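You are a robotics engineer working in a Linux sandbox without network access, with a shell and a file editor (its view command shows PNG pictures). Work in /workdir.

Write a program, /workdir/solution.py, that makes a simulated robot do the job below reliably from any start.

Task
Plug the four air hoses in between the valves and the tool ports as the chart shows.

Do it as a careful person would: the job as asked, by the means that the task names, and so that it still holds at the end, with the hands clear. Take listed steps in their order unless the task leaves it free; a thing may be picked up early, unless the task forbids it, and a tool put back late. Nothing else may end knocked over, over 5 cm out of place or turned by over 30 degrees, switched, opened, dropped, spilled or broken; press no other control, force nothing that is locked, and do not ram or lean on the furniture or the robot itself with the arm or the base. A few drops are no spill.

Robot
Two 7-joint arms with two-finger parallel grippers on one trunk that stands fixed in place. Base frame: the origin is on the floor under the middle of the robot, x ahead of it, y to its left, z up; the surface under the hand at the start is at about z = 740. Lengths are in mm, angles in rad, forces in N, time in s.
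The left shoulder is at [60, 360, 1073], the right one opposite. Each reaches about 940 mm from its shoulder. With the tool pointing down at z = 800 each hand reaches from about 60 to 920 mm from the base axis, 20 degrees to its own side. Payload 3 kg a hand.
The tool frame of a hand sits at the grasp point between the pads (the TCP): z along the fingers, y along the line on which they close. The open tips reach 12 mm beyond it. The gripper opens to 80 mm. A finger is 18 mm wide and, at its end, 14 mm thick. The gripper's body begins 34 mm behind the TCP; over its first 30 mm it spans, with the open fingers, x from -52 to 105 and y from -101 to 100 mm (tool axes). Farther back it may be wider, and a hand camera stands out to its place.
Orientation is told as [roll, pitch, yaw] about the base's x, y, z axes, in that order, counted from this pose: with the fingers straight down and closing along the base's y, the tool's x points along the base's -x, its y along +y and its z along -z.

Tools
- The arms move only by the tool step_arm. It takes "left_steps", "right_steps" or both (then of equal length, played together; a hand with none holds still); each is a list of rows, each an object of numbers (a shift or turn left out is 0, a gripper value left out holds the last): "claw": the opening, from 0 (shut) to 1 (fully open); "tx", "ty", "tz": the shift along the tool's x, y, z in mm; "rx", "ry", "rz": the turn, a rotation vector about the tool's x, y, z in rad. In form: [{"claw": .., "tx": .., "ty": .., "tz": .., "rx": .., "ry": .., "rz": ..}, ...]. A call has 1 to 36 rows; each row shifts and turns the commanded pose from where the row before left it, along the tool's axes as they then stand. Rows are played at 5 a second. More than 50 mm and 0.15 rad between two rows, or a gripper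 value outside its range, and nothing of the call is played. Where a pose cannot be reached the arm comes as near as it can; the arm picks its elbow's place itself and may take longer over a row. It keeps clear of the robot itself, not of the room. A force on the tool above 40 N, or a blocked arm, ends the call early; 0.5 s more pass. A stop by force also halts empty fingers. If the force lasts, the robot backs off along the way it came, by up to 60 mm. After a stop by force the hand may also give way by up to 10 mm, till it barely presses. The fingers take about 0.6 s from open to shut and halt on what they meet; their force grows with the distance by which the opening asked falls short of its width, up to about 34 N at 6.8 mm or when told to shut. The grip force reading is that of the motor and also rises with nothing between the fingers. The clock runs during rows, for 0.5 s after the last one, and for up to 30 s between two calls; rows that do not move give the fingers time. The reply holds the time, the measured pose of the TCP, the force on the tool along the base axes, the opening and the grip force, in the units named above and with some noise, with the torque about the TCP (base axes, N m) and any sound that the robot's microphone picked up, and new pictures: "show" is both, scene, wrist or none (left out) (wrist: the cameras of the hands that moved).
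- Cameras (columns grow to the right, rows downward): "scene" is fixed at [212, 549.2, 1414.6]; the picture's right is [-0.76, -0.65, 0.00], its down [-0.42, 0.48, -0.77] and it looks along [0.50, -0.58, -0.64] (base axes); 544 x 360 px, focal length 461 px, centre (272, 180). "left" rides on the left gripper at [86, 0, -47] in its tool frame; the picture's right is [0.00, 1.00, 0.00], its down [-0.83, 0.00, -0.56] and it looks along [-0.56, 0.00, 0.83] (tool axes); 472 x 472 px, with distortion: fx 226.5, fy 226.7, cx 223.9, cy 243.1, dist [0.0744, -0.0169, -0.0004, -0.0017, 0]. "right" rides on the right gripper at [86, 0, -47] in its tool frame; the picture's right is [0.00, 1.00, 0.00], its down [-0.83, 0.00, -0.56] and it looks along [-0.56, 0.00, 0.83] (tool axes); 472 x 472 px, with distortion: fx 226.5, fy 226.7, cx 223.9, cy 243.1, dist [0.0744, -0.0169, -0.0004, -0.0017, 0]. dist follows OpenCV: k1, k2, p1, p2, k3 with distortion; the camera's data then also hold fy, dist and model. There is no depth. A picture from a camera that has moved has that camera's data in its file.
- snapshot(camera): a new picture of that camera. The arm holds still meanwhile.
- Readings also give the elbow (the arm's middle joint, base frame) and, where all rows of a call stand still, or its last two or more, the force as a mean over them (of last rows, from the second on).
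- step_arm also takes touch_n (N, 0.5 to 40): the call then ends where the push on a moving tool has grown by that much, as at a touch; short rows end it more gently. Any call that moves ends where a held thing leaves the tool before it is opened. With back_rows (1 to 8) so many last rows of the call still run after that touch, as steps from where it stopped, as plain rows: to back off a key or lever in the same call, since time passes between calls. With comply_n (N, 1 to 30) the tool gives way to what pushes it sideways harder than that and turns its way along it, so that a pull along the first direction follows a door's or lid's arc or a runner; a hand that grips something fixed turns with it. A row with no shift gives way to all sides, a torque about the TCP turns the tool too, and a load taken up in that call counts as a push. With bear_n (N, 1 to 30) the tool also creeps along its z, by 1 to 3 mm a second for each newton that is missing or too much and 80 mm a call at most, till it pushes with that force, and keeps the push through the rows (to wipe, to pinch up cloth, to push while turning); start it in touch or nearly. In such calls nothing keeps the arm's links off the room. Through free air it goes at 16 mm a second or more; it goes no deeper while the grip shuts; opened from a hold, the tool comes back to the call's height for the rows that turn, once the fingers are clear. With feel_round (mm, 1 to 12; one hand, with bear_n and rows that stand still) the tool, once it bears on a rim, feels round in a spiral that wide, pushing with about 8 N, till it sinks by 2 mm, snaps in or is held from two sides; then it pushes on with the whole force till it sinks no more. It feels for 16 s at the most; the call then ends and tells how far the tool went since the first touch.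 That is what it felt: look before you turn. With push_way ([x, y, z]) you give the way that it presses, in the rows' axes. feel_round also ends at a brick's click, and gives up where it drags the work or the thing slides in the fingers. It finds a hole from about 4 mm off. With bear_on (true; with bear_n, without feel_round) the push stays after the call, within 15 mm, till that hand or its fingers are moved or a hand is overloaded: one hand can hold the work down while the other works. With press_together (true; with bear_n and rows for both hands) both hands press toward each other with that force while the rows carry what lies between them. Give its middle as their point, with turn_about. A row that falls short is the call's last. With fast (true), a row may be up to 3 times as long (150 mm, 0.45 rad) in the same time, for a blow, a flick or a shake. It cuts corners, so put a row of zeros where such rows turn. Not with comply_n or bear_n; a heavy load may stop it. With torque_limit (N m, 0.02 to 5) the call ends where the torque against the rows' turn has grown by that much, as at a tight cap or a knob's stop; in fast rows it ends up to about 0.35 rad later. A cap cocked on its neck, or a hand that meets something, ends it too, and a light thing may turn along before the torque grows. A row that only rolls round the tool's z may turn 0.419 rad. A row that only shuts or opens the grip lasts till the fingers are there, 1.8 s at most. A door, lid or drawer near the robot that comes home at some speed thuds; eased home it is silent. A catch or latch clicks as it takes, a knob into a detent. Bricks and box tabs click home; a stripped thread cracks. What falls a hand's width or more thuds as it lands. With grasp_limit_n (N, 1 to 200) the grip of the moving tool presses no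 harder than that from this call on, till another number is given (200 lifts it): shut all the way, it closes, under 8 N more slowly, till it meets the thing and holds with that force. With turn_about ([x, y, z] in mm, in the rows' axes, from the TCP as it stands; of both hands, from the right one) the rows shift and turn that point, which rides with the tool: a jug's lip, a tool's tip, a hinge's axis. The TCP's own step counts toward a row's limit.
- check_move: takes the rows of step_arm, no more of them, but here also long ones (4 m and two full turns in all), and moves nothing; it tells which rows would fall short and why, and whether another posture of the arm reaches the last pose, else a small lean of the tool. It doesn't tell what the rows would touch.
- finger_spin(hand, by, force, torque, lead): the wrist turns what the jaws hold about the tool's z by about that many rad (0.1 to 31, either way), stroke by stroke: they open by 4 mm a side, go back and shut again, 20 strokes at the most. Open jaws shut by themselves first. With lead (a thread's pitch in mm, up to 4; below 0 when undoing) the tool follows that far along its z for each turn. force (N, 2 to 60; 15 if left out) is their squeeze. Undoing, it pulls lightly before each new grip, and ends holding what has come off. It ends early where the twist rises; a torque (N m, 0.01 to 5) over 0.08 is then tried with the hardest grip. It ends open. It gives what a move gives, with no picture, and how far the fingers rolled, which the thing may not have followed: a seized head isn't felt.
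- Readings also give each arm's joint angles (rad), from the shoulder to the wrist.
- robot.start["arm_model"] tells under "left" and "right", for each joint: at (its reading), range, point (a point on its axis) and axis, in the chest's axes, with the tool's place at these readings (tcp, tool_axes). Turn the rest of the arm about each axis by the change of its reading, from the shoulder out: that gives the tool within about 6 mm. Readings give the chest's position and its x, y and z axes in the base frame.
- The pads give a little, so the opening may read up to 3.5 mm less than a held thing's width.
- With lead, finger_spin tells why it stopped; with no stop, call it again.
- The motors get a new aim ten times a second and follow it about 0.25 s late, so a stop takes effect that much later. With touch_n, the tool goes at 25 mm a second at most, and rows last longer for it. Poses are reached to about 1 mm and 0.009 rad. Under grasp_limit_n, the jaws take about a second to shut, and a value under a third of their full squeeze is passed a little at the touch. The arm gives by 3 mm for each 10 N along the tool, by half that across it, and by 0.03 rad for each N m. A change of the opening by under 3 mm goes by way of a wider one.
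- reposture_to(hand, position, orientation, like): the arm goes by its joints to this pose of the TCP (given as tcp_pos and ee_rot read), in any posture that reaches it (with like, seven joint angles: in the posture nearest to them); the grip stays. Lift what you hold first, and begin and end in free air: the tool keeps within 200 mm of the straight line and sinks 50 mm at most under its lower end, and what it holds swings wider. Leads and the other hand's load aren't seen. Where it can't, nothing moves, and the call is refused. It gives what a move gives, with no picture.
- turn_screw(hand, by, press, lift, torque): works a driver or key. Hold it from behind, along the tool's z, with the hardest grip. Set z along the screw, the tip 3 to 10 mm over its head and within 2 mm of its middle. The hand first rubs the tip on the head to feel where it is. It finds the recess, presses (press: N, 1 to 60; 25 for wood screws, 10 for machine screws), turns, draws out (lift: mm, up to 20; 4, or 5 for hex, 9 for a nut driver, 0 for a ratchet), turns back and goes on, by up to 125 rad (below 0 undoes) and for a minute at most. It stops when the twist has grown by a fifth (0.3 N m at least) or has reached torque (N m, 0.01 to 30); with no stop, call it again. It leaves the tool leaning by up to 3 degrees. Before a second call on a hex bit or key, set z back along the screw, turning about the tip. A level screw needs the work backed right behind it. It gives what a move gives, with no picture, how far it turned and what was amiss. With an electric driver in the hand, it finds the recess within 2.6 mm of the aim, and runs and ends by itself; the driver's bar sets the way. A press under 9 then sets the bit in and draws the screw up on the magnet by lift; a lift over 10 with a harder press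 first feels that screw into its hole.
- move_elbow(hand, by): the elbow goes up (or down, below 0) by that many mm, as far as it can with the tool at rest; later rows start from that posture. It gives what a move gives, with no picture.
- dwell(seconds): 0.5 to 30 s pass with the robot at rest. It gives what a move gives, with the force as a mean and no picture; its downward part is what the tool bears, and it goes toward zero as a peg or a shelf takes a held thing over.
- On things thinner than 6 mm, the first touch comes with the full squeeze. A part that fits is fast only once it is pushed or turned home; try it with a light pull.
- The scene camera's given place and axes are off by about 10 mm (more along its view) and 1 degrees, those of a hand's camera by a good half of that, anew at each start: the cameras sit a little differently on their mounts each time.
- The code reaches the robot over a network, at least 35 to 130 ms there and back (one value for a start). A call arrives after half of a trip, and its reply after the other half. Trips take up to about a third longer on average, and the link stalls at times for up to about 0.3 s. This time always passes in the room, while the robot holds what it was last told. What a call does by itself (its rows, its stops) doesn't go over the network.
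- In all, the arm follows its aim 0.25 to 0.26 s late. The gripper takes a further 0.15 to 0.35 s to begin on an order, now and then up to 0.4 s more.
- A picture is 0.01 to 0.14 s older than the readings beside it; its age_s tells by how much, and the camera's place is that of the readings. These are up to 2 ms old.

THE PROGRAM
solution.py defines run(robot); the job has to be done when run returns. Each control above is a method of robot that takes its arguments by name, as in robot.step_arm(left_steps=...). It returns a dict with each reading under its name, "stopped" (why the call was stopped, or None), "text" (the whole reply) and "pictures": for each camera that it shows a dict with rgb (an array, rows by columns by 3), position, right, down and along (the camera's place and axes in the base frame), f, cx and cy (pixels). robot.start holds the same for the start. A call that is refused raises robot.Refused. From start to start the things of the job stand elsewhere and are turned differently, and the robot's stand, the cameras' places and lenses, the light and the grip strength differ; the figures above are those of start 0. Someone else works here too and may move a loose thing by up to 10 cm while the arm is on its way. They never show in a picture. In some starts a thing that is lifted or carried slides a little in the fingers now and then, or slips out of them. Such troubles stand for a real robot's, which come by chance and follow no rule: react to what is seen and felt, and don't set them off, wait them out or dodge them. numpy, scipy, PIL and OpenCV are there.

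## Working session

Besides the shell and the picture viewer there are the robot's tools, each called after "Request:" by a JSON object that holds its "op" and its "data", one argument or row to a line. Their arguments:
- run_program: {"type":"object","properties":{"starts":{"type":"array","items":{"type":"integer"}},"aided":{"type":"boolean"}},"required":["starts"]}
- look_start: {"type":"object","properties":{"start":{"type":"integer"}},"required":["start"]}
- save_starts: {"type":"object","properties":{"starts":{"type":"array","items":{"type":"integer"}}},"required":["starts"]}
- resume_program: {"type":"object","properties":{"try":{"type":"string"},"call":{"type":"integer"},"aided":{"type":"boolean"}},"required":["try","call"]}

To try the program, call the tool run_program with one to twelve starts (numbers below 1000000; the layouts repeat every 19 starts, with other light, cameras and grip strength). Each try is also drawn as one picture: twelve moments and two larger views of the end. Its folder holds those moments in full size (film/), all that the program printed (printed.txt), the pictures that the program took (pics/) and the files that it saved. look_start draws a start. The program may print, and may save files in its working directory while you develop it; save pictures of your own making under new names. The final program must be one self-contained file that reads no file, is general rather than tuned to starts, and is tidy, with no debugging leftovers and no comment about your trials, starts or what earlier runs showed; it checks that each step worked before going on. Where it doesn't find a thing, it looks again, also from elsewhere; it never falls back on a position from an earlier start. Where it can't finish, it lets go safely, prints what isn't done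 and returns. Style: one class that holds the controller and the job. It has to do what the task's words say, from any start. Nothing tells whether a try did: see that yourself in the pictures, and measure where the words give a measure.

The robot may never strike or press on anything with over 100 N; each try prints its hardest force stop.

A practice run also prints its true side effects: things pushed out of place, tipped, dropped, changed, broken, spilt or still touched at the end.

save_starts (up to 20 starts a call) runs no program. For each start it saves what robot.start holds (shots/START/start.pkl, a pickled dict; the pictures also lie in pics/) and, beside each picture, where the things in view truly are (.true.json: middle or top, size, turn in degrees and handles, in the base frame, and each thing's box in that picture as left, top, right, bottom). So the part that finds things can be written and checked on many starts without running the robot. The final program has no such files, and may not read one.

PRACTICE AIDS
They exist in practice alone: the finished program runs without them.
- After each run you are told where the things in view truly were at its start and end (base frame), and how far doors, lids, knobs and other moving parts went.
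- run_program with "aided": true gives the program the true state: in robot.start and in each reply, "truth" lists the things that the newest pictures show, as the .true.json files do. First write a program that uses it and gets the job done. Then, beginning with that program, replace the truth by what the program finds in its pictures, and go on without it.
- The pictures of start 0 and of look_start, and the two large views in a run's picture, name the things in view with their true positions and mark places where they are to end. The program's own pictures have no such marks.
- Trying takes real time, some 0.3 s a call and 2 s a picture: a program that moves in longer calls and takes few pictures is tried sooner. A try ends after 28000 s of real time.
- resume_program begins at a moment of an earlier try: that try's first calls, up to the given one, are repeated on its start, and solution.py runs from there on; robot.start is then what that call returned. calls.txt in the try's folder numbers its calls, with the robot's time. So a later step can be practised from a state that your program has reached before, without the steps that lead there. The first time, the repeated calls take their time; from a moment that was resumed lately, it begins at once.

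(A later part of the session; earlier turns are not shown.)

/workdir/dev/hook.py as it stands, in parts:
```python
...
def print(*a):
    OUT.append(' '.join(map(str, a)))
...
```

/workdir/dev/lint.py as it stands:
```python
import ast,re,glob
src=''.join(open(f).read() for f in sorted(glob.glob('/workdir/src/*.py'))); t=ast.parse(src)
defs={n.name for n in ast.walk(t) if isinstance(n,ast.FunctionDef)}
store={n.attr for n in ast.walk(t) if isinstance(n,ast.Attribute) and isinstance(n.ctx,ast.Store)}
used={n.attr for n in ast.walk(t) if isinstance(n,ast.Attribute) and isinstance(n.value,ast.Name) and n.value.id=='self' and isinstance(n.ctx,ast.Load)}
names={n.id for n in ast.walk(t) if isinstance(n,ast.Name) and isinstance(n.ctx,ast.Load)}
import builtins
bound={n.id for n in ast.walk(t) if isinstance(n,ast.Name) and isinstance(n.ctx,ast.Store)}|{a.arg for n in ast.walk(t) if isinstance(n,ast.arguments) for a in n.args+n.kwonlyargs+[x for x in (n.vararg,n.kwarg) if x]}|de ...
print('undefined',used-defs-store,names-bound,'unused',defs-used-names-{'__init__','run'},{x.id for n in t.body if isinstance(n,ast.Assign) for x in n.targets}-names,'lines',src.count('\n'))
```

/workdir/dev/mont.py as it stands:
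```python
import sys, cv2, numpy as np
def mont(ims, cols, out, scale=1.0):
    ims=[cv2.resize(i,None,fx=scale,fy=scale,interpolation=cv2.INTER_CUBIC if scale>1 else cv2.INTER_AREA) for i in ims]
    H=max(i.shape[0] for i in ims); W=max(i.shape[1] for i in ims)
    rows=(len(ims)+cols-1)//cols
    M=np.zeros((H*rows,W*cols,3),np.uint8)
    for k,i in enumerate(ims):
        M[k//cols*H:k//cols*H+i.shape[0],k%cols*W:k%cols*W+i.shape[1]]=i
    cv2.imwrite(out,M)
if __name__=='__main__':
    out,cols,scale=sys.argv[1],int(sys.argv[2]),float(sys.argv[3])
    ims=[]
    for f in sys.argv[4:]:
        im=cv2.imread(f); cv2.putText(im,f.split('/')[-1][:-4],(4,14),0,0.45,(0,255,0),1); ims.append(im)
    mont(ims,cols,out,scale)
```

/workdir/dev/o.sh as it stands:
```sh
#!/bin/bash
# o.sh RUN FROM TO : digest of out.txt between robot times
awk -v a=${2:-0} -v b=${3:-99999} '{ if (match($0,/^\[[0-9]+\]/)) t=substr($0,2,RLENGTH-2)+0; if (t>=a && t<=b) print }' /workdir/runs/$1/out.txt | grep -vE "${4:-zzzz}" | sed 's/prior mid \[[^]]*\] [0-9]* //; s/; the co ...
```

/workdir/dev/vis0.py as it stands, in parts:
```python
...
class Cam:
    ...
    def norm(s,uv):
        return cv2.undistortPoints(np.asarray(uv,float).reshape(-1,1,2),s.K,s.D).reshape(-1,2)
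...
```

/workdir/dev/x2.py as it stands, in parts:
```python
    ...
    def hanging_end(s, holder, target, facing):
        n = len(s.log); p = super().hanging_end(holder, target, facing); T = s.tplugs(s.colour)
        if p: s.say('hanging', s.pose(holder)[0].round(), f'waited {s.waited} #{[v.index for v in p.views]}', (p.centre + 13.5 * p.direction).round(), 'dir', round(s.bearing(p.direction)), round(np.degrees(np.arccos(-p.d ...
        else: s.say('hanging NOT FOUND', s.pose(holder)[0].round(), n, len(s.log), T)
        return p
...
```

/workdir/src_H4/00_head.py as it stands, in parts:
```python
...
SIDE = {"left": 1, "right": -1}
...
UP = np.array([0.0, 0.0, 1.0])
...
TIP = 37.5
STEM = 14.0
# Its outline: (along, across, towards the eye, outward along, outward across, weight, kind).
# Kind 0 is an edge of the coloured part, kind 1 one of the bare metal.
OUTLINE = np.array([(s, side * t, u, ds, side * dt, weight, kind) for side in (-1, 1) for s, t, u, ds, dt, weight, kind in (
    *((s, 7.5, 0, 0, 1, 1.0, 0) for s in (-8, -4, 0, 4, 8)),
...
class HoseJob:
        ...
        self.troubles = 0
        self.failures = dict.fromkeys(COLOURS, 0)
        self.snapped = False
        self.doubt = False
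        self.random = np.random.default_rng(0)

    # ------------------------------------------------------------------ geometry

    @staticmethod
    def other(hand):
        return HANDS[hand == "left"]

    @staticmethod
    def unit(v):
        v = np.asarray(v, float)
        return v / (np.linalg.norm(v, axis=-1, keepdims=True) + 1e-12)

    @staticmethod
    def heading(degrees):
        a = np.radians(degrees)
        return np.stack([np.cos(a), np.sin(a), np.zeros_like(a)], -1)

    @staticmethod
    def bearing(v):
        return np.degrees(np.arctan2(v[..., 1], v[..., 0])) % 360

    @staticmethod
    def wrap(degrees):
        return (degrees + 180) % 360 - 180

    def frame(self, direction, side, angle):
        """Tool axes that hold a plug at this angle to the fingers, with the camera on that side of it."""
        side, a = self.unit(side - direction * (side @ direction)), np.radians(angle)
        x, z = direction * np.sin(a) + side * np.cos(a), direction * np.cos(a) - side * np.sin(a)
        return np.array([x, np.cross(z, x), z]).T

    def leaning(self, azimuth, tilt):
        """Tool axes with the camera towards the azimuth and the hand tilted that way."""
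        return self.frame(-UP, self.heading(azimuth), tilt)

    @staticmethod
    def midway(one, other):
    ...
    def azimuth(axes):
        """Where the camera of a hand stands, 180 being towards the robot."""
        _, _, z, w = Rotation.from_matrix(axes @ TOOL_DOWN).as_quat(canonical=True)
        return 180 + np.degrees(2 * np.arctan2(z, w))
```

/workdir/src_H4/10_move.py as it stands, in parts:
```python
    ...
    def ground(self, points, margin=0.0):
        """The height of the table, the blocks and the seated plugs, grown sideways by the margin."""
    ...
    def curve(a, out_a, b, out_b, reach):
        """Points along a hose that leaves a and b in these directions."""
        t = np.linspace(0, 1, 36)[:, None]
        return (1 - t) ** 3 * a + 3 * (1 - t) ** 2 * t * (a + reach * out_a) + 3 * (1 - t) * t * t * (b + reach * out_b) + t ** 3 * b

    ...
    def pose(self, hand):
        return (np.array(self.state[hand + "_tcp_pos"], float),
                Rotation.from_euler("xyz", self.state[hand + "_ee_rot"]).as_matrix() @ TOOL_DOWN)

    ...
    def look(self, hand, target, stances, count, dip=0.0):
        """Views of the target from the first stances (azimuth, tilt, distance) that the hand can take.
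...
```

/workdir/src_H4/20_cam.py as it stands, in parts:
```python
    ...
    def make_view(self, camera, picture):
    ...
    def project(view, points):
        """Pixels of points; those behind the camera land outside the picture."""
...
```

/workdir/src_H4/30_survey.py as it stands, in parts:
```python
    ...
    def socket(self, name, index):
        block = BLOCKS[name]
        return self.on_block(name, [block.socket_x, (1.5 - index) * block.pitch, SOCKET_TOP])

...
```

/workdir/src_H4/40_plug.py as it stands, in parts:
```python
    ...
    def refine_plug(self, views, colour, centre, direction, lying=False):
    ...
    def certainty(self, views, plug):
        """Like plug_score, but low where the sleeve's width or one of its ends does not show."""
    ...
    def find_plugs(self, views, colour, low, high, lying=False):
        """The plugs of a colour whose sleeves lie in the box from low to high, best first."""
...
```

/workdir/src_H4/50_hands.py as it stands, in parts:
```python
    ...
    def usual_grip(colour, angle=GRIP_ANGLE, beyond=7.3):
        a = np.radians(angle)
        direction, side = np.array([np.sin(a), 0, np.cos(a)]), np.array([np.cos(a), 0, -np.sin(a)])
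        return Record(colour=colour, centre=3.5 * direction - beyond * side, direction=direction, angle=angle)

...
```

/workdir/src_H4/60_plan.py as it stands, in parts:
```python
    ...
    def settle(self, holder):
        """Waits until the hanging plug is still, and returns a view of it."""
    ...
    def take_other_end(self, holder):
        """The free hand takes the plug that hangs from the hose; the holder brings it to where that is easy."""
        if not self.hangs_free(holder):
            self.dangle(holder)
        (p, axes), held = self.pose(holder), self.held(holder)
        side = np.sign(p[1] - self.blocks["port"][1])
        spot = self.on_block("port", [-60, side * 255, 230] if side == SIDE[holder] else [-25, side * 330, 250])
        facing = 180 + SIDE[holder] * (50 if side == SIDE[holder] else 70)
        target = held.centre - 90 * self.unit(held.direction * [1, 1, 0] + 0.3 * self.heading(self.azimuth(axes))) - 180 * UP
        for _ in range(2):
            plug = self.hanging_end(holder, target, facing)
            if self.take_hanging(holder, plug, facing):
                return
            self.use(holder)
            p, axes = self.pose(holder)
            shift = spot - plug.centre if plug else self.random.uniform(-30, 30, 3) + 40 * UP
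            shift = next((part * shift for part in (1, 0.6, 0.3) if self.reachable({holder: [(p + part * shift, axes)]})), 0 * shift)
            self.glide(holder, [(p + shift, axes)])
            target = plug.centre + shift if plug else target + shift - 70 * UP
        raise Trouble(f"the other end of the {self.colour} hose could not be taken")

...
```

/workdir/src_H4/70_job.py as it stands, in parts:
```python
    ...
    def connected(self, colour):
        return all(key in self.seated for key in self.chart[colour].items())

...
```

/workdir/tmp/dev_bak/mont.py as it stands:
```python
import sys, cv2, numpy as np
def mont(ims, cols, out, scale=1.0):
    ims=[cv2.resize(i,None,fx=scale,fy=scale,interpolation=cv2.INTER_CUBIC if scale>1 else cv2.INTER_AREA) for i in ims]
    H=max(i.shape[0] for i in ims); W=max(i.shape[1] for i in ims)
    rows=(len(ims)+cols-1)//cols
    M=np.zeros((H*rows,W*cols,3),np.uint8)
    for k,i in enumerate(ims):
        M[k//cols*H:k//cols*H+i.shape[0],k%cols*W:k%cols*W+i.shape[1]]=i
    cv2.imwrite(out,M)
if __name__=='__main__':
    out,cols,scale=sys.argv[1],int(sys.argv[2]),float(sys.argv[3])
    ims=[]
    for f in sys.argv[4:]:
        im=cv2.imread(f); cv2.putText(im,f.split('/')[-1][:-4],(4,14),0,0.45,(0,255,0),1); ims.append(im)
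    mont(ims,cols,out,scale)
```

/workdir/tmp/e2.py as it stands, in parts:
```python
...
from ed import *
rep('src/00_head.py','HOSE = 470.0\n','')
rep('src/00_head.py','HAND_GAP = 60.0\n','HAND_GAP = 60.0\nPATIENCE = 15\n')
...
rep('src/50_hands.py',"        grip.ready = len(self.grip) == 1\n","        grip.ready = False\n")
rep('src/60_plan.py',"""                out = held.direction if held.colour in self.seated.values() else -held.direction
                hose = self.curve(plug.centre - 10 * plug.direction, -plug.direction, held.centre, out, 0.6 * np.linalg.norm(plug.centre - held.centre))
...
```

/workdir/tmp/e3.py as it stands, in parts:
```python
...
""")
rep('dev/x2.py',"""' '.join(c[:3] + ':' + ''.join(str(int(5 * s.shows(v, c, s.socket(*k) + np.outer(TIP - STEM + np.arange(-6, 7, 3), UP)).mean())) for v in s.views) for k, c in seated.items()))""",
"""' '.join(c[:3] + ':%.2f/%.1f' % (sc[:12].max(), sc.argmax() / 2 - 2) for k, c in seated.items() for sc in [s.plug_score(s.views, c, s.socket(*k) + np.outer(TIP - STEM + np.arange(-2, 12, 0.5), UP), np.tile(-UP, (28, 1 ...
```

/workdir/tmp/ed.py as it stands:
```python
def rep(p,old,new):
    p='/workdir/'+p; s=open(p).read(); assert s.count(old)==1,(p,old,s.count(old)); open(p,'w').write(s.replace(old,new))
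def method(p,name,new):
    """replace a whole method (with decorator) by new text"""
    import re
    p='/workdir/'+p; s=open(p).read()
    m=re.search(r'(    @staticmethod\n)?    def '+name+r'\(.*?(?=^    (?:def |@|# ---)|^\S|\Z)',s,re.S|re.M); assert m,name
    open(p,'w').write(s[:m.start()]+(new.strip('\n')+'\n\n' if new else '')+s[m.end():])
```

View /workdir/tmp/m.png

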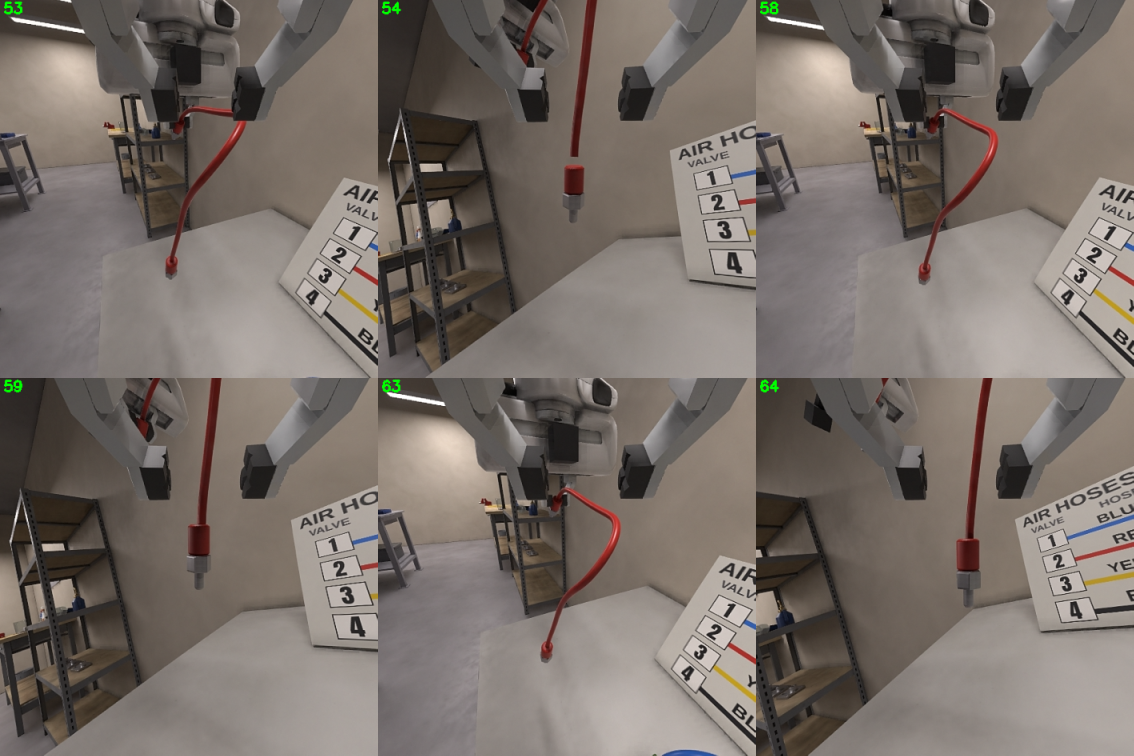

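```bash
cd /workdir && cat > tmp/t13.py <<'E'
import sys,pickle,re,glob; sys.path.insert(0,'/workdir/dev')
from mont import mont
exec(''.join(open(f).read() for f in sorted(glob.glob('/workdir/src/*.py'))))
np.set_printoptions(precision=0,suppress=True,linewidth=200)
class R: pass
def load(run):
    D=pickle.load(open(f'/workdir/runs/{run}/log.pkl','rb')); r=R(); r.start=D['log'][0]['st']; s=HoseJob(r)
    s.mount,s.blocks,s.table=D['mount'],D['blocks'],D['table']; return s,D['log']
def view(s,l): s.state.update(l['st']); return s.make_view(l['cam'],l['pic'])
def tp(l,c):
    out=[]
    for t in l['st']['truth']:
        if t['name']==c+' hose plug':
            a=np.radians(t['yaw']-90); e=np.radians(t['tilt']); d=np.array([np.cos(a)*np.sin(e),np.sin(a)*np.sin(e),-np.cos(e)])
            out.append((np.array(t['centre'])-13.5*d,d))
    return out
if __name__=='__main__':
  ims=[]
  for run,idx,c in (('039_start16',(52,53),'red'),('039_start16',(62,63),'red'),('039_start14',(18,19),'blue')):
    s,L=load(run)
    for i in idx:
        v=view(s,L[i]); im=np.ascontiguousarray(v.rgb[...,::-1]); holder=s.other(v.camera); p,axes=s.pose(holder); g=s.usual_grip(c)
        hc,hd=p+axes@g.centre,axes@g.direction
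        P=min(tp(L[i],c),key=lambda t:t[0][2]); pl=s.refine_plug([view(s,L[j]) for j in idx],c,P[0],P[1]*[1,1,1])
        for reach,col in ((140,(0,255,0)),(200,(255,255,0)),(240,(255,0,255))):
            H=s.curve(pl.centre-10*pl.direction,-pl.direction,hc-10*hd,-hd,reach)
            for q in s.project(v,H): cv2.circle(im,(int(q[0]),int(q[1])),1,col,-1)
            if i==idx[0]: print(reach,np.linalg.norm(np.diff(H,axis=0),axis=1).sum(),H[[9,18,27]].ravel(),pl.direction*100)
        ims.append(np.ascontiguousarray(im[::-1,::-1][60:330,120:360]))
  mont(ims,6,'/workdir/tmp/m.png',1)
E
python tmp/t13.py
```

```text
140 306.636054322654 [ 671.  175. 1065.  690.  185. 1141.  708.  225. 1171.] [  3.  33. -94.]
200 373.3179615210151 [ 671.  160. 1095.  689.  160. 1177.  708.  204. 1194.] [  3.  33. -94.]
240 420.84185125566506 [ 670.  150. 1115.  689.  144. 1201.  708.  190. 1210.] [  3.  33. -94.]
140 319.323468878655 [ 671.  177. 1048.  690.  186. 1131.  708.  225. 1168.] [  1.  36. -93.]
200 385.05384284182014 [ 671.  161. 1078.  689.  161. 1167.  708.  204. 1192.] [  1.  36. -93.]
240 432.0213113580033 [ 670.  151. 1098.  689.  144. 1191.  708.  190. 1207.] [  1.  36. -93.]
140 301.81184501234515 [ 668. -276. 1070.  687. -286. 1143.  707. -326. 1170.] [  4. -34. -94.]
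200 369.463963468677 [ 667. -261. 1100.  686. -261. 1179.  706. -305. 1193.] [  4. -34. -94.]
240 417.56934459490503 [ 666. -251. 1120.  686. -245. 1203.  706. -291. 1209.] [  4. -34. -94.]
```

View /workdir/tmp/m.png

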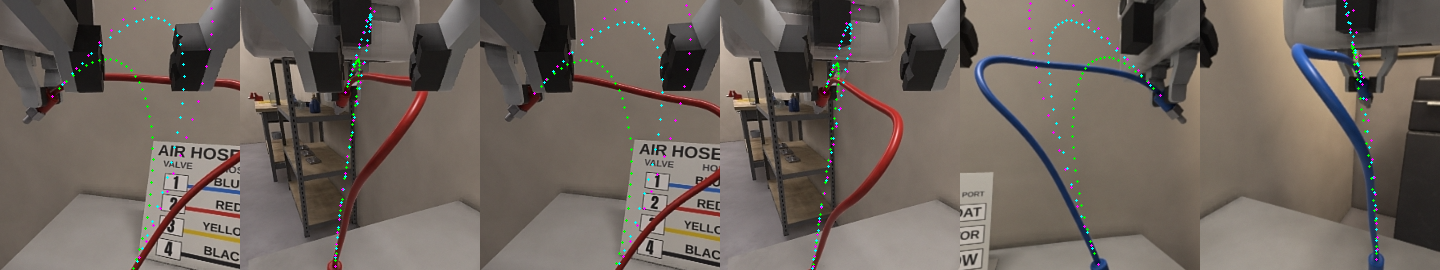

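```bash
cd /workdir && cat > tmp/t14.py <<'E'
exec(open('/workdir/tmp/t13.py').read().split("if __name__")[0])
for run in sorted(glob.glob('/workdir/runs/039*')):
    run=run.split('/')[-1]; s,L=load(run); last=None
    for i,l in enumerate(L):
        if l['name']=='look/hanging_end' and L[i-1]['name'].startswith('settle'):
            s.state.update(l['st']); holder=s.other(l['cam']); p,axes=s.pose(holder)
            for t in l['st']['truth']:
                if 'air hose' in t['name'] and t['centre'][2]>950:
                    c=t['name'].split()[0]; P=min(tp(l,c),key=lambda t:t[0][2]); sd=SIDE[holder]; f=np.array([1,sd,1])
                    print(run[-2:],i,holder[0],p,'mid',(np.array(t['centre'])-p)*f,{k:v for k,v in t.items() if k in('size','yaw')},'plug',(P[0]-p)*f, round(s.azimuth(axes)))
E
python tmp/t14.py | cut -c1-150
```

```text
12 18 r [ 714. -396. 1141.] mid [ -14. -123.  -29.] {} plug [ -37.  -96. -174.] 270
12 31 r [ 714. -396. 1140.] mid [ -29. -124.  -31.] {} plug [ -45.  -92. -175.] 270
12 36 l [ 648. -287. 1131.] mid [ 75. -42.  53.] {} plug [ 69. -35. -79.] 135
12 46 l [ 714.  295. 1138.] mid [  -0. -125.  -20.] {} plug [ -21.  -99. -157.] 90
12 56 l [ 715.  294. 1139.] mid [ -28. -124.  -32.] {} plug [ -45.  -94. -175.] 90
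13 18 r [ 713. -396. 1140.] mid [  -4. -122.  -13.] {} plug [ -23.  -97. -148.] 270
13 28 r [ 713. -396. 1141.] mid [ -33. -122.  -23.] {} plug [ -49.  -92. -164.] 270
13 33 l [ 644. -287. 1130.] mid [ 70. -49.  53.] {} plug [ 65. -41. -79.] 135
13 45 l [ 712.  294. 1140.] mid [ -31. -123.  -31.] {} plug [ -49.  -93. -173.] 90
13 50 r [ 643.  185. 1130.] mid [ 70. -53.  51.] {} plug [ 65. -44. -81.] 225
13 60 l [ 712.  294. 1140.] mid [ -31. -124.  -33.] {} plug [ -49.  -93. -176.] 90
14 18 r [ 714. -396. 1139.] mid [ -31. -124.  -32.] {} plug [ -48.  -94. -176.] 270
14 33 r [ 715. -395. 1140.] mid [ -27. -122.  -29.] {} plug [ -45.  -92. -170.] 270
14 38 l [ 644. -284. 1131.] mid [ 71. -54.  48.] {} plug [ 66. -46. -86.] 135
14 48 l [ 715.  295. 1140.] mid [ -27. -125.  -35.] {} plug [ -45.  -94. -178.] 90
14 58 l [ 715.  295. 1141.] mid [   2. -120.  -17.] {} plug [ -18.  -97. -154.] 90
14 64 r [ 646.  184. 1130.] mid [ 81. -72.  -1.] {} plug [  67.  -58. -141.] 225
15 18 r [ 716. -395. 1140.] mid [ -28. -125.  -32.] {} plug [ -47.  -95. -175.] 270
15 28 r [ 716. -394. 1140.] mid [ -31. -122.  -32.] {} plug [ -48.  -92. -175.] 270
15 34 l [ 645. -285. 1131.] mid [ 68. -49.  56.] {} plug [ 63. -43. -75.] 135
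15 44 l [ 713.  295. 1141.] mid [ -30. -124.  -35.] {} plug [ -48.  -94. -178.] 90
15 55 l [ 714.  295. 1139.] mid [ -29. -123.  -37.] {} plug [ -47.  -92. -182.] 90
15 60 r [ 643.  186. 1131.] mid [ 65. -54.  54.] {} plug [ 60. -47. -78.] 225
16 22 r [ 717. -395. 1140.] mid [ -29. -123.  -38.] {} plug [ -46.  -92. -182.] 270
16 32 r [ 716. -396. 1140.] mid [ -29. -123.  -32.] {} plug [ -46.  -94. -174.] 270
16 42 l [ 714.  296. 1141.] mid [ -28. -123.  -31.] {} plug [ -45.  -92. -174.] 90
16 52 l [ 715.  295. 1141.] mid [ -27. -126.  -39.] {} plug [ -47.  -95. -184.] 90
16 57 l [ 715.  295. 1141.] mid [ -27. -124.  -51.] {} plug [ -48.  -91. -198.] 90
16 62 l [ 715.  295. 1141.] mid [ -27. -124.  -54.] {} plug [ -49.  -88. -203.] 90
16 73 l [ 713.  294. 1142.] mid [ -6. -73. -68.] {} plug [  -2.  -45. -220.] 270
16 78 r [ 643.  186. 1131.] mid [ 35. -82.  48.] {} plug [ 38. -70. -85.] 225
17 18 r [ 715. -396. 1140.] mid [  40. -119.  -39.] {} plug [  56.  -86. -187.] 270
17 23 r [ 605. -392. 1158.] mid [  38. -120.  -40.] {} plug [  55.  -88. -189.] 270
17 34 r [ 714. -395. 1139.] mid [ -32. -120.  -25.] {} plug [ -48.  -92. -167.] 270
17 39 l [ 644. -283. 1130.] mid [ 72. -48.  52.] {} plug [ 65. -40. -81.] 135
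17 52 l [ 715.  296. 1140.] mid [ -28. -126.  -38.] {} plug [ -47.  -95. -183.] 90
17 58 l [ 715.  296. 1140.] mid [ -27. -125.  -51.] {} plug [ -49.  -91. -199.] 90
17 68 l [ 714.  295. 1140.] mid [ -30. -124.  -33.] {} plug [ -49.  -93. -175.] 90
17 73 r [ 644.  186. 1130.] mid [ 66. -49.  58.] {} plug [ 61. -43. -73.] 225
```

```bash
cd /workdir; cat > tmp/e4.py <<'E'
import sys; sys.path.insert(0,'/workdir/tmp')
from ed import *
method('src/60_plan.py','hanging_end','''
    @staticmethod
    def hanging(held, plug, blur):
        """Points along a hose from its hanging plug over its bend to the held one, as soft_things gives them."""
        t, bend = np.linspace(0.06, 1, 18)[:, None], plug.centre - LEG * plug.direction
        return np.concatenate([np.c_[end + t * (bend - end), 3 + blur + 30 * t * t, 0.15 - 0.1 * t] for end in (plug.centre, held.centre)])

    def hanging_end(self, holder, guess, facing):
        """Finds the plug that hangs about as guessed from the hose in this hand, or None."""
        taker, held = self.other(holder), self.held(holder)
        self.loose[held.colour] = self.hanging(held, guess, 50)
        views = [self.settle(holder)]
        for turns, tilts in (((35, 50, 20), (50, 65, 35)), ((-15, 0, -30), (60, 50, 70)), ((10, 25, -5), (70, 50)), ((55, -30), (60, 35))):
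            views += self.look(taker, guess.centre, [(facing + SIDE[taker] * turn, tilt, distance) for distance in (300, 350)
                                                     for turn in turns for tilt in tilts], 1, dip=20)
            plugs = []
            for plug in self.find_plugs(views, held.colour, guess.centre - 140, guess.centre + 140) if len(views) > 2 else ():
                clear = [view for view in views if self.certainty([view], plug) > 0.42]
                if len(clear) > 1 and plug.direction[2] < -0.3 and self.ground(plug.centre, 5) < plug.centre[2] < held.centre[2] - 35:
                    plugs.append(self.refine_plug(clear, held.colour, plug.centre, plug.direction))
            if plugs:
                plug = min(plugs, key=lambda plug: plug.centre[2] - 300 * plug.score)
                self.loose[held.colour] = np.concatenate([*map(self.plug_points, plugs), self.hanging(held, plug, 0)])
                return plug
        return None
''')
rep('src/00_head.py','STEM = 14.0\n','STEM = 14.0\n# A hose keeps a bend in its middle, this far from either plug.\nLEG = 205.0\n')
rep('src/60_plan.py','''        target = held.centre - 90 * self.unit(held.direction * [1, 1, 0] + 0.3 * self.heading(self.azimuth(axes))) - 180 * UP
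        for _ in range(2):
            plug = self.hanging_end(holder, target, facing)
''','''        level = held.direction * [1, 1, 0]
        out = -self.unit(level + 0.3 * self.heading(self.azimuth(axes)))
        guess = Record(centre=held.centre + 100 * out - (80 + 110 * np.linalg.norm(level)) * UP, direction=self.unit(-UP - 0.4 * out))
        for _ in range(2):
            plug = self.hanging_end(holder, guess, facing)
''')
rep('src/60_plan.py','''            target = plug.centre + shift if plug else target + shift - 70 * UP
''','''            guess = plug or Record(centre=guess.centre - 70 * UP, direction=guess.direction)
            guess.centre = guess.centre + shift
''')
rep('dev/x2.py',"f'waited {s.waited} #{[v.index for v in p.views]}'","f'waited {s.waited} #{[v.index for v in p.views]} off {(p.centre - target.centre).round()}'")
E
python tmp/e4.py && python dev/lint.py && dev/mk.sh dev/x2.py; grep -n "curve" src/*; python dev/lv.py 039_start12 | sed -n 28,42p | awk '{printf "%s:%s:%s:%d ", $1,$2,$3,$4}'; dev/o.sh 039_start12 235 360 "File|\^|~|==|RECOVER|unreachable [a-z]"
```

```text
undefined set() set() unused set() set() lines 1371
src/10_move.py:20:    def curve(a, out_a, b, out_b, reach):
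src/10_move.py:34:        return np.c_[self.curve(*ends[0], *ends[-1], 235), 3 + (60 if steady else 80) * t * (1 - t),
27:look/scan:right:268 28:drift/take:right:274 29:settle/settle:right:298 30:settle/settle:right:302 31:look/hanging_end:left:309 32:look/hanging_end:left:313 33:drift/take:left:322 34:settle/settle:left:338 35:settle/settle:left:342 36:look/hanging_end:right:346 37:look/hanging_end:right:350 38:drift/take:right:358 39:check_grip/check_grip:right:375 40:check_grip/check_grip:left:407 41:look/scan:left:434 [239] scan right -320 True [23, 24] {} black 736,-265,748/169/0.73 724,-320,747/168/0.71
[239] take right black [ 728. -321. 755.] az 168 tilt 42 w 36 angle 48 behind 0 cost 1.3 unreachable
[239] take right black [ 728. -321. 755.] az 168 tilt 42 w 26 angle 48 behind 0 cost 2.1 unreachable
[239] take right black [ 728. -321. 753.] az 168 tilt 0 w 36 angle 90 behind 0 cost 3.2
[257] SLIP {'right': (array([ 726.7, -321.1, 823.9]), 0, [-0.1, -0.1, 1.1])} stopped in row 12 (right hand): the held thing left the tool
Trouble: the black plug slipped in the right hand
[269] scan right -320 True [26, 27] {} black 735,-266,748/168/0.72 724,-323,746/168/0.70
[269] take right black [ 728. -324. 755.] az 168 tilt 43 w 36 angle 48 behind 0 cost 2.5 unreachable
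[269] take right black [ 728. -324. 755.] az 168 tilt 43 w 26 angle 48 behind 0 cost 3.3 unreachable
[269] take right black [ 728. -324. 752.] az 168 tilt 1 w 36 angle 90 behind 0 cost 4
[313] hanging [ 714. -396. 1140.] waited 5 #[30, 31, 32] [ 667. -308. 953.] dir 278 20 0.74 [([666, -306, 954], 20)]
[313] take left black [ 663. -297. 967.] az 123 tilt 67 w 36 angle 48 behind 0 cost 0.4
[338] handed over {'left': array([ 648., -287., 1130.]), 'right': array([ 725., -477., 1108.])}
[350] hanging [ 648. -287. 1131.] waited 5 #[35, 36, 37] [ 715. -326. 1039.] dir 143 15 0.79 [([715, -325, 1039], 15)]
[350] take right black [ 721. -334. 1054.] az 285 tilt 61 w 36 angle 48 behind 0 cost 1.5
```

```bash
cd /workdir && cat > tmp/e5.py <<'E'
import sys; sys.path.insert(0,'/workdir/tmp')
from ed import *
method('src/10_move.py','curve','')
method('src/10_move.py','arch','''
    def arch(self, colour):
        """Points along a hose that has an end in a socket, from that end on."""
        ends = [(self.socket(*key) + 34 * UP, UP) for key, owner in self.seated.items() if owner == colour]
        ends += [(plug.centre - 10 * plug.direction, -plug.direction) for plug in map(self.held, self.grip) if plug.colour == colour]
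        (a, out_a), (b, out_b), t = ends[0], ends[-1], np.linspace(0, 1, 36)[:, None]
        points = (1 - t) ** 3 * a + 3 * (1 - t) ** 2 * t * (a + 235 * out_a) + 3 * (1 - t) * t * t * (b + 235 * out_b) + t ** 3 * b
        steady = self.connected(colour)
        return np.c_[points, 3 + (60 if steady else 80) * t * (1 - t), 0.05 + 0.2 * abs(2 * t - 1) ** 6 + (0 if steady else 0.07)]
''')
E
python tmp/e5.py && python dev/lint.py && dev/mk.sh dev/x2.py
```

```text
undefined set() set() unused set() set() lines 1366
```

Request:
{"op": "run_program", "data": {
  "starts": [18,4,9,19,20,21,22,24,30,35],
  "aided": true
}}

```text
start 18: the program ran to its end; ended at 699 s after 499 calls; force stops 0; side effects: none; picture: runs/040_start18/film.png
truly, at the start (base frame, mm): blue air hose middle [715.0, -356.0, 744.0]; blue hose plug middle [591.0, -330.0, 748.0], turned -85.0 degrees; blue hose plug middle [596.0, -386.0, 748.0], turned -85.0 degrees; red air hose middle [723.0, 210.0, 744.0]; red hose plug middle [614.0, 269.0, 748.0], turned -106.0 degrees; red hose plug middle [599.0, 216.0, 748.0], turned -106.0 degrees; yellow air hose middle [725.0, 129.0, 760.0]; yellow hose plug middle [611.0, 173.0, 750.0], turned -98.0 degrees; yellow hose plug middle [605.0, 115.0, 749.0], turned -98.0 degrees; black air hose middle [818.0, -298.0, 744.0]; black hose plug middle [699.0, -263.0, 748.0], turned -93.0 degrees; black hose plug middle [695.0, -319.0, 748.0], turned -93.0 degrees
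truly, at the end (base frame, mm): blue air hose middle [716.0, 15.0, 915.0]; blue hose plug middle [652.0, 40.0, 796.0], turned -61.0 degrees; blue hose plug middle [764.0, -12.0, 796.0], turned -24.0 degrees; red air hose middle [707.0, 23.0, 914.0]; red hose plug middle [764.0, 63.0, 796.0], turned -177.0 degrees; red hose plug middle [653.0, -20.0, 796.0], turned -173.0 degrees; yellow air hose middle [698.0, -132.0, 908.0]; yellow hose plug middle [653.0, -80.0, 797.0], turned -98.0 degrees; yellow hose plug middle [764.0, -164.0, 796.0], turned -128.0 degrees; black air hose middle [713.0, -119.0, 913.0]; black hose plug middle [652.0, -140.0, 796.0], turned -12.0 degrees; black hose plug middle [764.0, -88.0, 796.0], turned -75.0 degrees
seated 8 ['real 707 calls 272 checks 67 views 62']

start 4: the program ran to its end; ended at 911 s after 659 calls; force stops 0; side effects: none; picture: runs/040_start4/film.png
truly, at the start (base frame, mm): blue air hose middle [716.0, -236.0, 762.0]; blue hose plug middle [597.0, -261.0, 748.0], turned -63.0 degrees; blue hose plug middle [622.0, -311.0, 748.0], turned -63.0 degrees; red air hose middle [703.0, 208.0, 744.0]; red hose plug middle [581.0, 233.0, 748.0], turned -89.0 degrees; red hose plug middle [583.0, 177.0, 748.0], turned -88.0 degrees; yellow air hose middle [785.0, 143.0, 746.0]; yellow hose plug middle [683.0, 208.0, 748.0], turned -115.0 degrees; yellow hose plug middle [659.0, 157.0, 748.0], turned -115.0 degrees; black air hose middle [829.0, -295.0, 744.0]; black hose plug middle [708.0, -268.0, 748.0], turned -89.0 degrees; black hose plug middle [708.0, -324.0, 748.0], turned -89.0 degrees
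truly, at the end (base frame, mm): blue air hose middle [710.0, 32.0, 899.0]; blue hose plug middle [764.0, -12.0, 796.0], turned -65.0 degrees; blue hose plug middle [652.0, 39.0, 796.0], turned -142.0 degrees; red air hose middle [710.0, 16.0, 914.0]; red hose plug middle [764.0, 63.0, 796.0], turned -167.0 degrees; red hose plug middle [652.0, -20.0, 796.0], turned 177.0 degrees; yellow air hose middle [715.0, -122.0, 914.0]; yellow hose plug middle [764.0, -164.0, 797.0], turned 177.0 degrees; yellow hose plug middle [653.0, -80.0, 796.0], turned 159.0 degrees; black air hose middle [715.0, -119.0, 911.0]; black hose plug middle [764.0, -88.0, 796.0], turned -63.0 degrees; black hose plug middle [653.0, -140.0, 796.0], turned -70.0 degrees
seated 8 ['the blue plug slipped in the right hand', 'the other end of the yellow hose could not be taken', 'real 971 calls 320 checks 119 views 86']

start 9: the program ran to its end; ended at 796 s after 559 calls; force stops 0; side effects: none; picture: runs/040_start9/film.png
truly, at the start (base frame, mm): blue air hose middle [710.0, -335.0, 744.0]; blue hose plug middle [626.0, -237.0, 748.0], turned -110.0 degrees; blue hose plug middle [607.0, -290.0, 748.0], turned -110.0 degrees; red air hose middle [845.0, 304.0, 744.0]; red hose plug middle [721.0, 311.0, 748.0], turned -80.0 degrees; red hose plug middle [730.0, 256.0, 748.0], turned -80.0 degrees; yellow air hose middle [738.0, 153.0, 744.0]; yellow hose plug middle [632.0, 212.0, 748.0], turned -112.0 degrees; yellow hose plug middle [612.0, 160.0, 748.0], turned -112.0 degrees; black air hose middle [852.0, -259.0, 744.0]; black hose plug middle [728.0, -263.0, 748.0], turned -75.0 degrees; black hose plug middle [742.0, -317.0, 748.0], turned -75.0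 degrees
truly, at the end (base frame, mm): blue air hose middle [729.0, 13.0, 911.0]; blue hose plug middle [652.0, 40.0, 796.0], turned -46.0 degrees; blue hose plug middle [764.0, -11.0, 796.0], turned -18.0 degrees; red air hose middle [709.0, 22.0, 914.0]; red hose plug middle [764.0, 64.0, 796.0], turned -110.0 degrees; red hose plug middle [653.0, -20.0, 796.0], turned 175.0 degrees; yellow air hose middle [722.0, -106.0, 911.0]; yellow hose plug middle [653.0, -80.0, 796.0], turned -96.0 degrees; yellow hose plug middle [764.0, -164.0, 796.0], turned -77.0 degrees; black air hose middle [710.0, -121.0, 913.0]; black hose plug middle [652.0, -140.0, 796.0], turned -11.0 degrees; black hose plug middle [764.0, -88.0, 796.0], turned -71.0 degrees
seated 8 ['the blue plug slipped in the right hand', 'real 756 calls 293 checks 77 views 72']

start 19: the program ran to its end; ended at 738 s after 531 calls; force stops 0; side effects: none; picture: runs/040_start19/film.png
truly, at the start (base frame, mm): blue air hose middle [722.0, -227.0, 762.0]; blue hose plug middle [599.0, -240.0, 748.0], turned -65.0 degrees; blue hose plug middle [623.0, -291.0, 748.0], turned -66.0 degrees; red air hose middle [784.0, 362.0, 744.0]; red hose plug middle [661.0, 347.0, 748.0], turned -70.0 degrees; red hose plug middle [680.0, 294.0, 748.0], turned -70.0 degrees; yellow air hose middle [788.0, 187.0, 744.0]; yellow hose plug middle [667.0, 218.0, 748.0], turned -91.0 degrees; yellow hose plug middle [666.0, 162.0, 748.0], turned -91.0 degrees; black air hose middle [843.0, -273.0, 744.0]; black hose plug middle [720.0, -253.0, 748.0], turned -86.0 degrees; black hose plug middle [724.0, -309.0, 748.0], turned -86.0 degrees
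truly, at the end (base frame, mm): blue air hose middle [712.0, 5.0, 914.0]; blue hose plug middle [652.0, 40.0, 796.0], turned -56.0 degrees; blue hose plug middle [764.0, -12.0, 797.0], turned -13.0 degrees; red air hose middle [709.0, 15.0, 914.0]; red hose plug middle [764.0, 63.0, 796.0], turned 180.0 degrees; red hose plug middle [653.0, -20.0, 796.0], turned -179.0 degrees; yellow air hose middle [710.0, -120.0, 914.0]; yellow hose plug middle [653.0, -80.0, 796.0], turned -14.0 degrees; yellow hose plug middle [764.0, -164.0, 796.0], turned -88.0 degrees; black air hose middle [711.0, -113.0, 912.0]; black hose plug middle [652.0, -140.0, 796.0], turned -18.0 degrees; black hose plug middle [764.0, -88.0, 796.0], turned -72.0 degrees
seated 8 ['real 745 calls 286 checks 71 views 67']

start 20: the program ran to its end; ended at 1018 s after 741 calls; force stops 0; side effects: none; picture: runs/040_start20/film.png
truly, at the start (base frame, mm): blue air hose middle [811.0, -454.0, 744.0]; blue hose plug middle [710.0, -380.0, 748.0], turned -114.0 degrees; blue hose plug middle [689.0, -432.0, 748.0], turned -113.0 degrees; red air hose middle [833.0, 295.0, 744.0]; red hose plug middle [711.0, 322.0, 748.0], turned -90.0 degrees; red hose plug middle [712.0, 266.0, 748.0], turned -89.0 degrees; yellow air hose middle [749.0, 221.0, 744.0]; yellow hose plug middle [622.0, 199.0, 748.0], turned -56.0 degrees; yellow hose plug middle [653.0, 153.0, 748.0], turned -56.0 degrees; black air hose middle [780.0, -354.0, 744.0]; black hose plug middle [693.0, -266.0, 748.0], turned -122.0 degrees; black hose plug middle [662.0, -312.0, 748.0], turned -122.0 degrees
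truly, at the end (base frame, mm): blue air hose middle [711.0, 17.0, 911.0]; blue hose plug middle [763.0, -12.0, 796.0], turned -74.0 degrees; blue hose plug middle [652.0, 40.0, 796.0], turned -125.0 degrees; red air hose middle [708.0, 23.0, 914.0]; red hose plug middle [764.0, 64.0, 796.0], turned -117.0 degrees; red hose plug middle [652.0, -20.0, 796.0], turned -179.0 degrees; yellow air hose middle [721.0, -121.0, 913.0]; yellow hose plug middle [653.0, -80.0, 796.0], turned -21.0 degrees; yellow hose plug middle [764.0, -163.0, 796.0], turned -24.0 degrees; black air hose middle [718.0, -120.0, 908.0]; black hose plug middle [764.0, -88.0, 796.0], turned -69.0 degrees; black hose plug middle [652.0, -140.0, 796.0], turned -22.0 degrees
seated 8 ['the fingers missed the yellow plug', 'the fingers missed the yellow plug', 'the fingers missed the yellow plug', 'the red plug slipped in the left hand', 'real 1054 calls 380 checks 106 views 97']

start 21: the program ran to its end; ended at 916 s after 696 calls; force stops 1, the hardest at 41 N; side effects: none; picture: runs/040_start21/film.png
truly, at the start (base frame, mm): blue air hose middle [850.0, -489.0, 744.0]; blue hose plug middle [764.0, -399.0, 748.0], turned -123.0 degrees; blue hose plug middle [734.0, -446.0, 748.0], turned -123.0 degrees; red air hose middle [738.0, 294.0, 744.0]; red hose plug middle [614.0, 300.0, 748.0], turned -80.0 degrees; red hose plug middle [624.0, 245.0, 748.0], turned -80.0 degrees; yellow air hose middle [803.0, 153.0, 744.0]; yellow hose plug middle [698.0, 217.0, 748.0], turned -108.0 degrees; yellow hose plug middle [678.0, 165.0, 748.0], turned -108.0 degrees; black air hose middle [789.0, -333.0, 744.0]; black hose plug middle [678.0, -277.0, 748.0],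 turned -104.0 degrees; black hose plug middle [665.0, -331.0, 748.0], turned -104.0 degrees
truly, at the end (base frame, mm): blue air hose middle [712.0, 20.0, 910.0]; blue hose plug middle [763.0, -12.0, 796.0], turned -65.0 degrees; blue hose plug middle [652.0, 40.0, 796.0], turned -121.0 degrees; red air hose middle [710.0, 16.0, 914.0]; red hose plug middle [764.0, 64.0, 796.0], turned -177.0 degrees; red hose plug middle [652.0, -20.0, 796.0], turned -174.0 degrees; yellow air hose middle [705.0, -124.0, 913.0]; yellow hose plug middle [652.0, -80.0, 796.0], turned -47.0 degrees; yellow hose plug middle [763.0, -164.0, 796.0], turned -131.0 degrees; black air hose middle [712.0, -115.0, 913.0]; black hose plug middle [764.0, -88.0, 796.0], turned -89.0 degrees; black hose plug middle [652.0, -140.0, 796.0], turned -73.0 degrees
seated 8 ['the black plug slipped in the left hand', 'the yellow plug slipped in the right hand', 'the left hand did not get to its goal (stopped in row 29 (lef', 'real 971 calls 350 checks 105 views 91']

start 22: the program ran to its end; ended at 799 s after 581 calls; force stops 0; side effects: none; picture: runs/040_start22/film.png
truly, at the start (base frame, mm): blue air hose middle [738.0, -401.0, 749.0]; blue hose plug middle [621.0, -421.0, 749.0], turned 92.0 degrees; blue hose plug middle [630.0, -450.0, 750.0], turned 123.0 degrees; red air hose middle [847.0, 216.0, 744.0]; red hose plug middle [764.0, 308.0, 748.0], turned -125.0 degrees; red hose plug middle [732.0, 262.0, 748.0], turned -125.0 degrees; yellow air hose middle [739.0, 247.0, 751.0]; yellow hose plug middle [621.0, 266.0, 748.0], turned -91.0 degrees; yellow hose plug middle [620.0, 209.0, 748.0], turned -91.0 degrees; black air hose middle [773.0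, -340.0, 746.0]; black hose plug middle [695.0, -244.0, 748.0], turned -128.0 degrees; black hose plug middle [664.0, -282.0, 749.0], turned -131.0 degrees
truly, at the end (base frame, mm): blue air hose middle [703.0, -2.0, 909.0]; blue hose plug middle [652.0, 40.0, 796.0], turned 53.0 degrees; blue hose plug middle [764.0, -12.0, 796.0], turned 76.0 degrees; red air hose middle [707.0, 23.0, 914.0]; red hose plug middle [764.0, 64.0, 796.0], turned -122.0 degrees; red hose plug middle [652.0, -20.0, 796.0], turned 174.0 degrees; yellow air hose middle [706.0, -118.0, 912.0]; yellow hose plug middle [653.0, -80.0, 796.0], turned -97.0 degrees; yellow hose plug middle [764.0, -164.0, 796.0], turned -81.0 degrees; black air hose middle [719.0, -113.0, 911.0]; black hose plug middle [764.0, -88.0, 796.0], turned -118.0 degrees; black hose plug middle [652.0, -140.0, 796.0], turned -26.0 degrees
seated 8 ['real 809 calls 299 checks 78 views 76']

start 24: the program ran to its end; ended at 776 s after 539 calls; force stops 0; side effects: none; picture: runs/040_start24/film.png
truly, at the start (base frame, mm): blue air hose middle [728.0, -342.0, 744.0]; blue hose plug middle [600.0, -331.0, 748.0], turned -63.0 degrees; blue hose plug middle [626.0, -381.0, 748.0], turned -63.0 degrees; red air hose middle [856.0, 361.0, 744.0]; red hose plug middle [734.0, 341.0, 748.0], turned -67.0 degrees; red hose plug middle [755.0, 289.0, 748.0], turned -67.0 degrees; yellow air hose middle [713.0, 179.0, 744.0]; yellow hose plug middle [599.0, 228.0, 748.0], turned -100.0 degrees; yellow hose plug middle [589.0, 173.0, 748.0], turned -100.0 degrees; black air hose middle [833.0, -297.0, 744.0]; black hose plug middle [718.0, -251.0, 748.0], turned -99.0 degrees; black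 hose plug middle [709.0, -306.0, 748.0], turned -99.0 degrees
truly, at the end (base frame, mm): blue air hose middle [733.0, 15.0, 910.0]; blue hose plug middle [652.0, 40.0, 796.0], turned -48.0 degrees; blue hose plug middle [764.0, -12.0, 797.0], turned -18.0 degrees; red air hose middle [709.0, 23.0, 914.0]; red hose plug middle [764.0, 64.0, 796.0], turned -114.0 degrees; red hose plug middle [652.0, -20.0, 796.0], turned 174.0 degrees; yellow air hose middle [708.0, -125.0, 913.0]; yellow hose plug middle [652.0, -80.0, 796.0], turned -99.0 degrees; yellow hose plug middle [764.0, -164.0, 796.0], turned -87.0 degrees; black air hose middle [717.0, -124.0, 912.0]; black hose plug middle [652.0, -140.0, 796.0], turned -13.0 degrees; black hose plug middle [764.0, -89.0, 796.0], turned -65.0 degrees
seated 8 ['real 798 calls 289 checks 73 views 67']

start 30: the program ran to its end; ended at 744 s after 528 calls; force stops 0; side effects: none; picture: runs/040_start30/film.png
truly, at the start (base frame, mm): blue air hose middle [858.0, -337.0, 744.0]; blue hose plug middle [736.0, -359.0, 748.0], turned -66.0 degrees; blue hose plug middle [758.0, -411.0, 748.0], turned -66.0 degrees; red air hose middle [751.0, 288.0, 744.0]; red hose plug middle [654.0, 365.0, 748.0], turned -115.0 degrees; red hose plug middle [629.0, 315.0, 748.0], turned -116.0 degrees; yellow air hose middle [759.0, 213.0, 747.0]; yellow hose plug middle [644.0, 174.0, 748.0], turned -59.0 degrees; yellow hose plug middle [660.0, 139.0, 748.0], turned -65.0 degrees; black air hose middle [712.0, -391.0, 751.0]; black hose plug middle [624.0, -306.0, 749.0], turned -120.0 degrees; black hose plug middle [594.0, -355.0, 749.0], turned -121.0 degrees
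truly, at the end (base frame, mm): blue air hose middle [713.0, 21.0, 909.0]; blue hose plug middle [764.0, -12.0, 796.0], turned -64.0 degrees; blue hose plug middle [652.0, 40.0, 796.0], turned -126.0 degrees; red air hose middle [709.0, 17.0, 914.0]; red hose plug middle [764.0, 63.0, 796.0], turned -170.0 degrees; red hose plug middle [652.0, -20.0, 796.0], turned 174.0 degrees; yellow air hose middle [714.0, -121.0, 913.0]; yellow hose plug middle [653.0, -80.0, 797.0], turned -93.0 degrees; yellow hose plug middle [764.0, -164.0, 796.0], turned -84.0 degrees; black air hose middle [717.0, -114.0, 905.0]; black hose plug middle [764.0, -88.0, 796.0], turned -51.0 degrees; black hose plug middle [653.0, -140.0, 797.0], turned -9.0 degrees
seated 8 ['real 752 calls 277 checks 83 views 62']

start 35: the program ran to its end; ended at 595 s after 592 calls; force stops 0; side effects: ah yellow a is still touched; ah yellow b is still touched; picture: runs/040_start35/film.png
truly, at the start (base frame, mm): blue air hose middle [724.0, -414.0, 744.0]; blue hose plug middle [599.0, -409.0, 748.0], turned -79.0 degrees; blue hose plug middle [610.0, -464.0, 748.0], turned -79.0 degrees; red air hose middle [714.0, 346.0, 744.0]; red hose plug middle [597.0, 304.0, 748.0], turned -57.0 degrees; red hose plug middle [628.0, 257.0, 748.0], turned -57.0 degrees; yellow air hose middle [726.0, 150.0, 744.0]; yellow hose plug middle [612.0, 197.0, 748.0], turned -100.0 degrees; yellow hose plug middle [602.0, 142.0, 748.0], turned -100.0 degrees; black air hose middle [750.0, -330.0, 744.0]; black hose plug middle [638.0, -278.0, 748.0], turned -102.0 degrees; black hose plug middle [626.0, -332.0, 748.0], turned -102.0 degrees
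truly, at the end (base frame, mm): blue air hose middle [712.0, 14.0, 915.0]; blue hose plug middle [764.0, -12.0, 796.0], turned -67.0 degrees; red air hose middle [714.0, 346.0, 744.0]; yellow air hose middle [722.0, -275.0, 1074.0]; yellow hose plug middle [723.0, -313.0, 904.0], turned -94.0 degrees; yellow hose plug middle [715.0, -406.0, 1123.0], turned -102.0 degrees; black air hose middle [710.0, -113.0, 915.0]; black hose plug middle [652.0, -140.0, 796.0], turned -13.0 degrees; black hose plug middle [763.0, -89.0, 797.0], turned -19.0 degrees
seated 4 ['the blue plug slipped in the right hand', 'the yellow plug slipped in the left hand', 'no way was found for the yellow hose', 'no way was found for the yellow hose', 'no way was found for the yellow hose', 'no way was found for the yellow hose', 'no way was found for the yellow hose', 'no way was found for the yellow hose', "'too many')\n                        ^^^^^^^^^^^^^^^^^^^^^^^^^^^^^^\nRuntimeError: too many\n", 'real 640 calls 210 checks 244 views 53']
```

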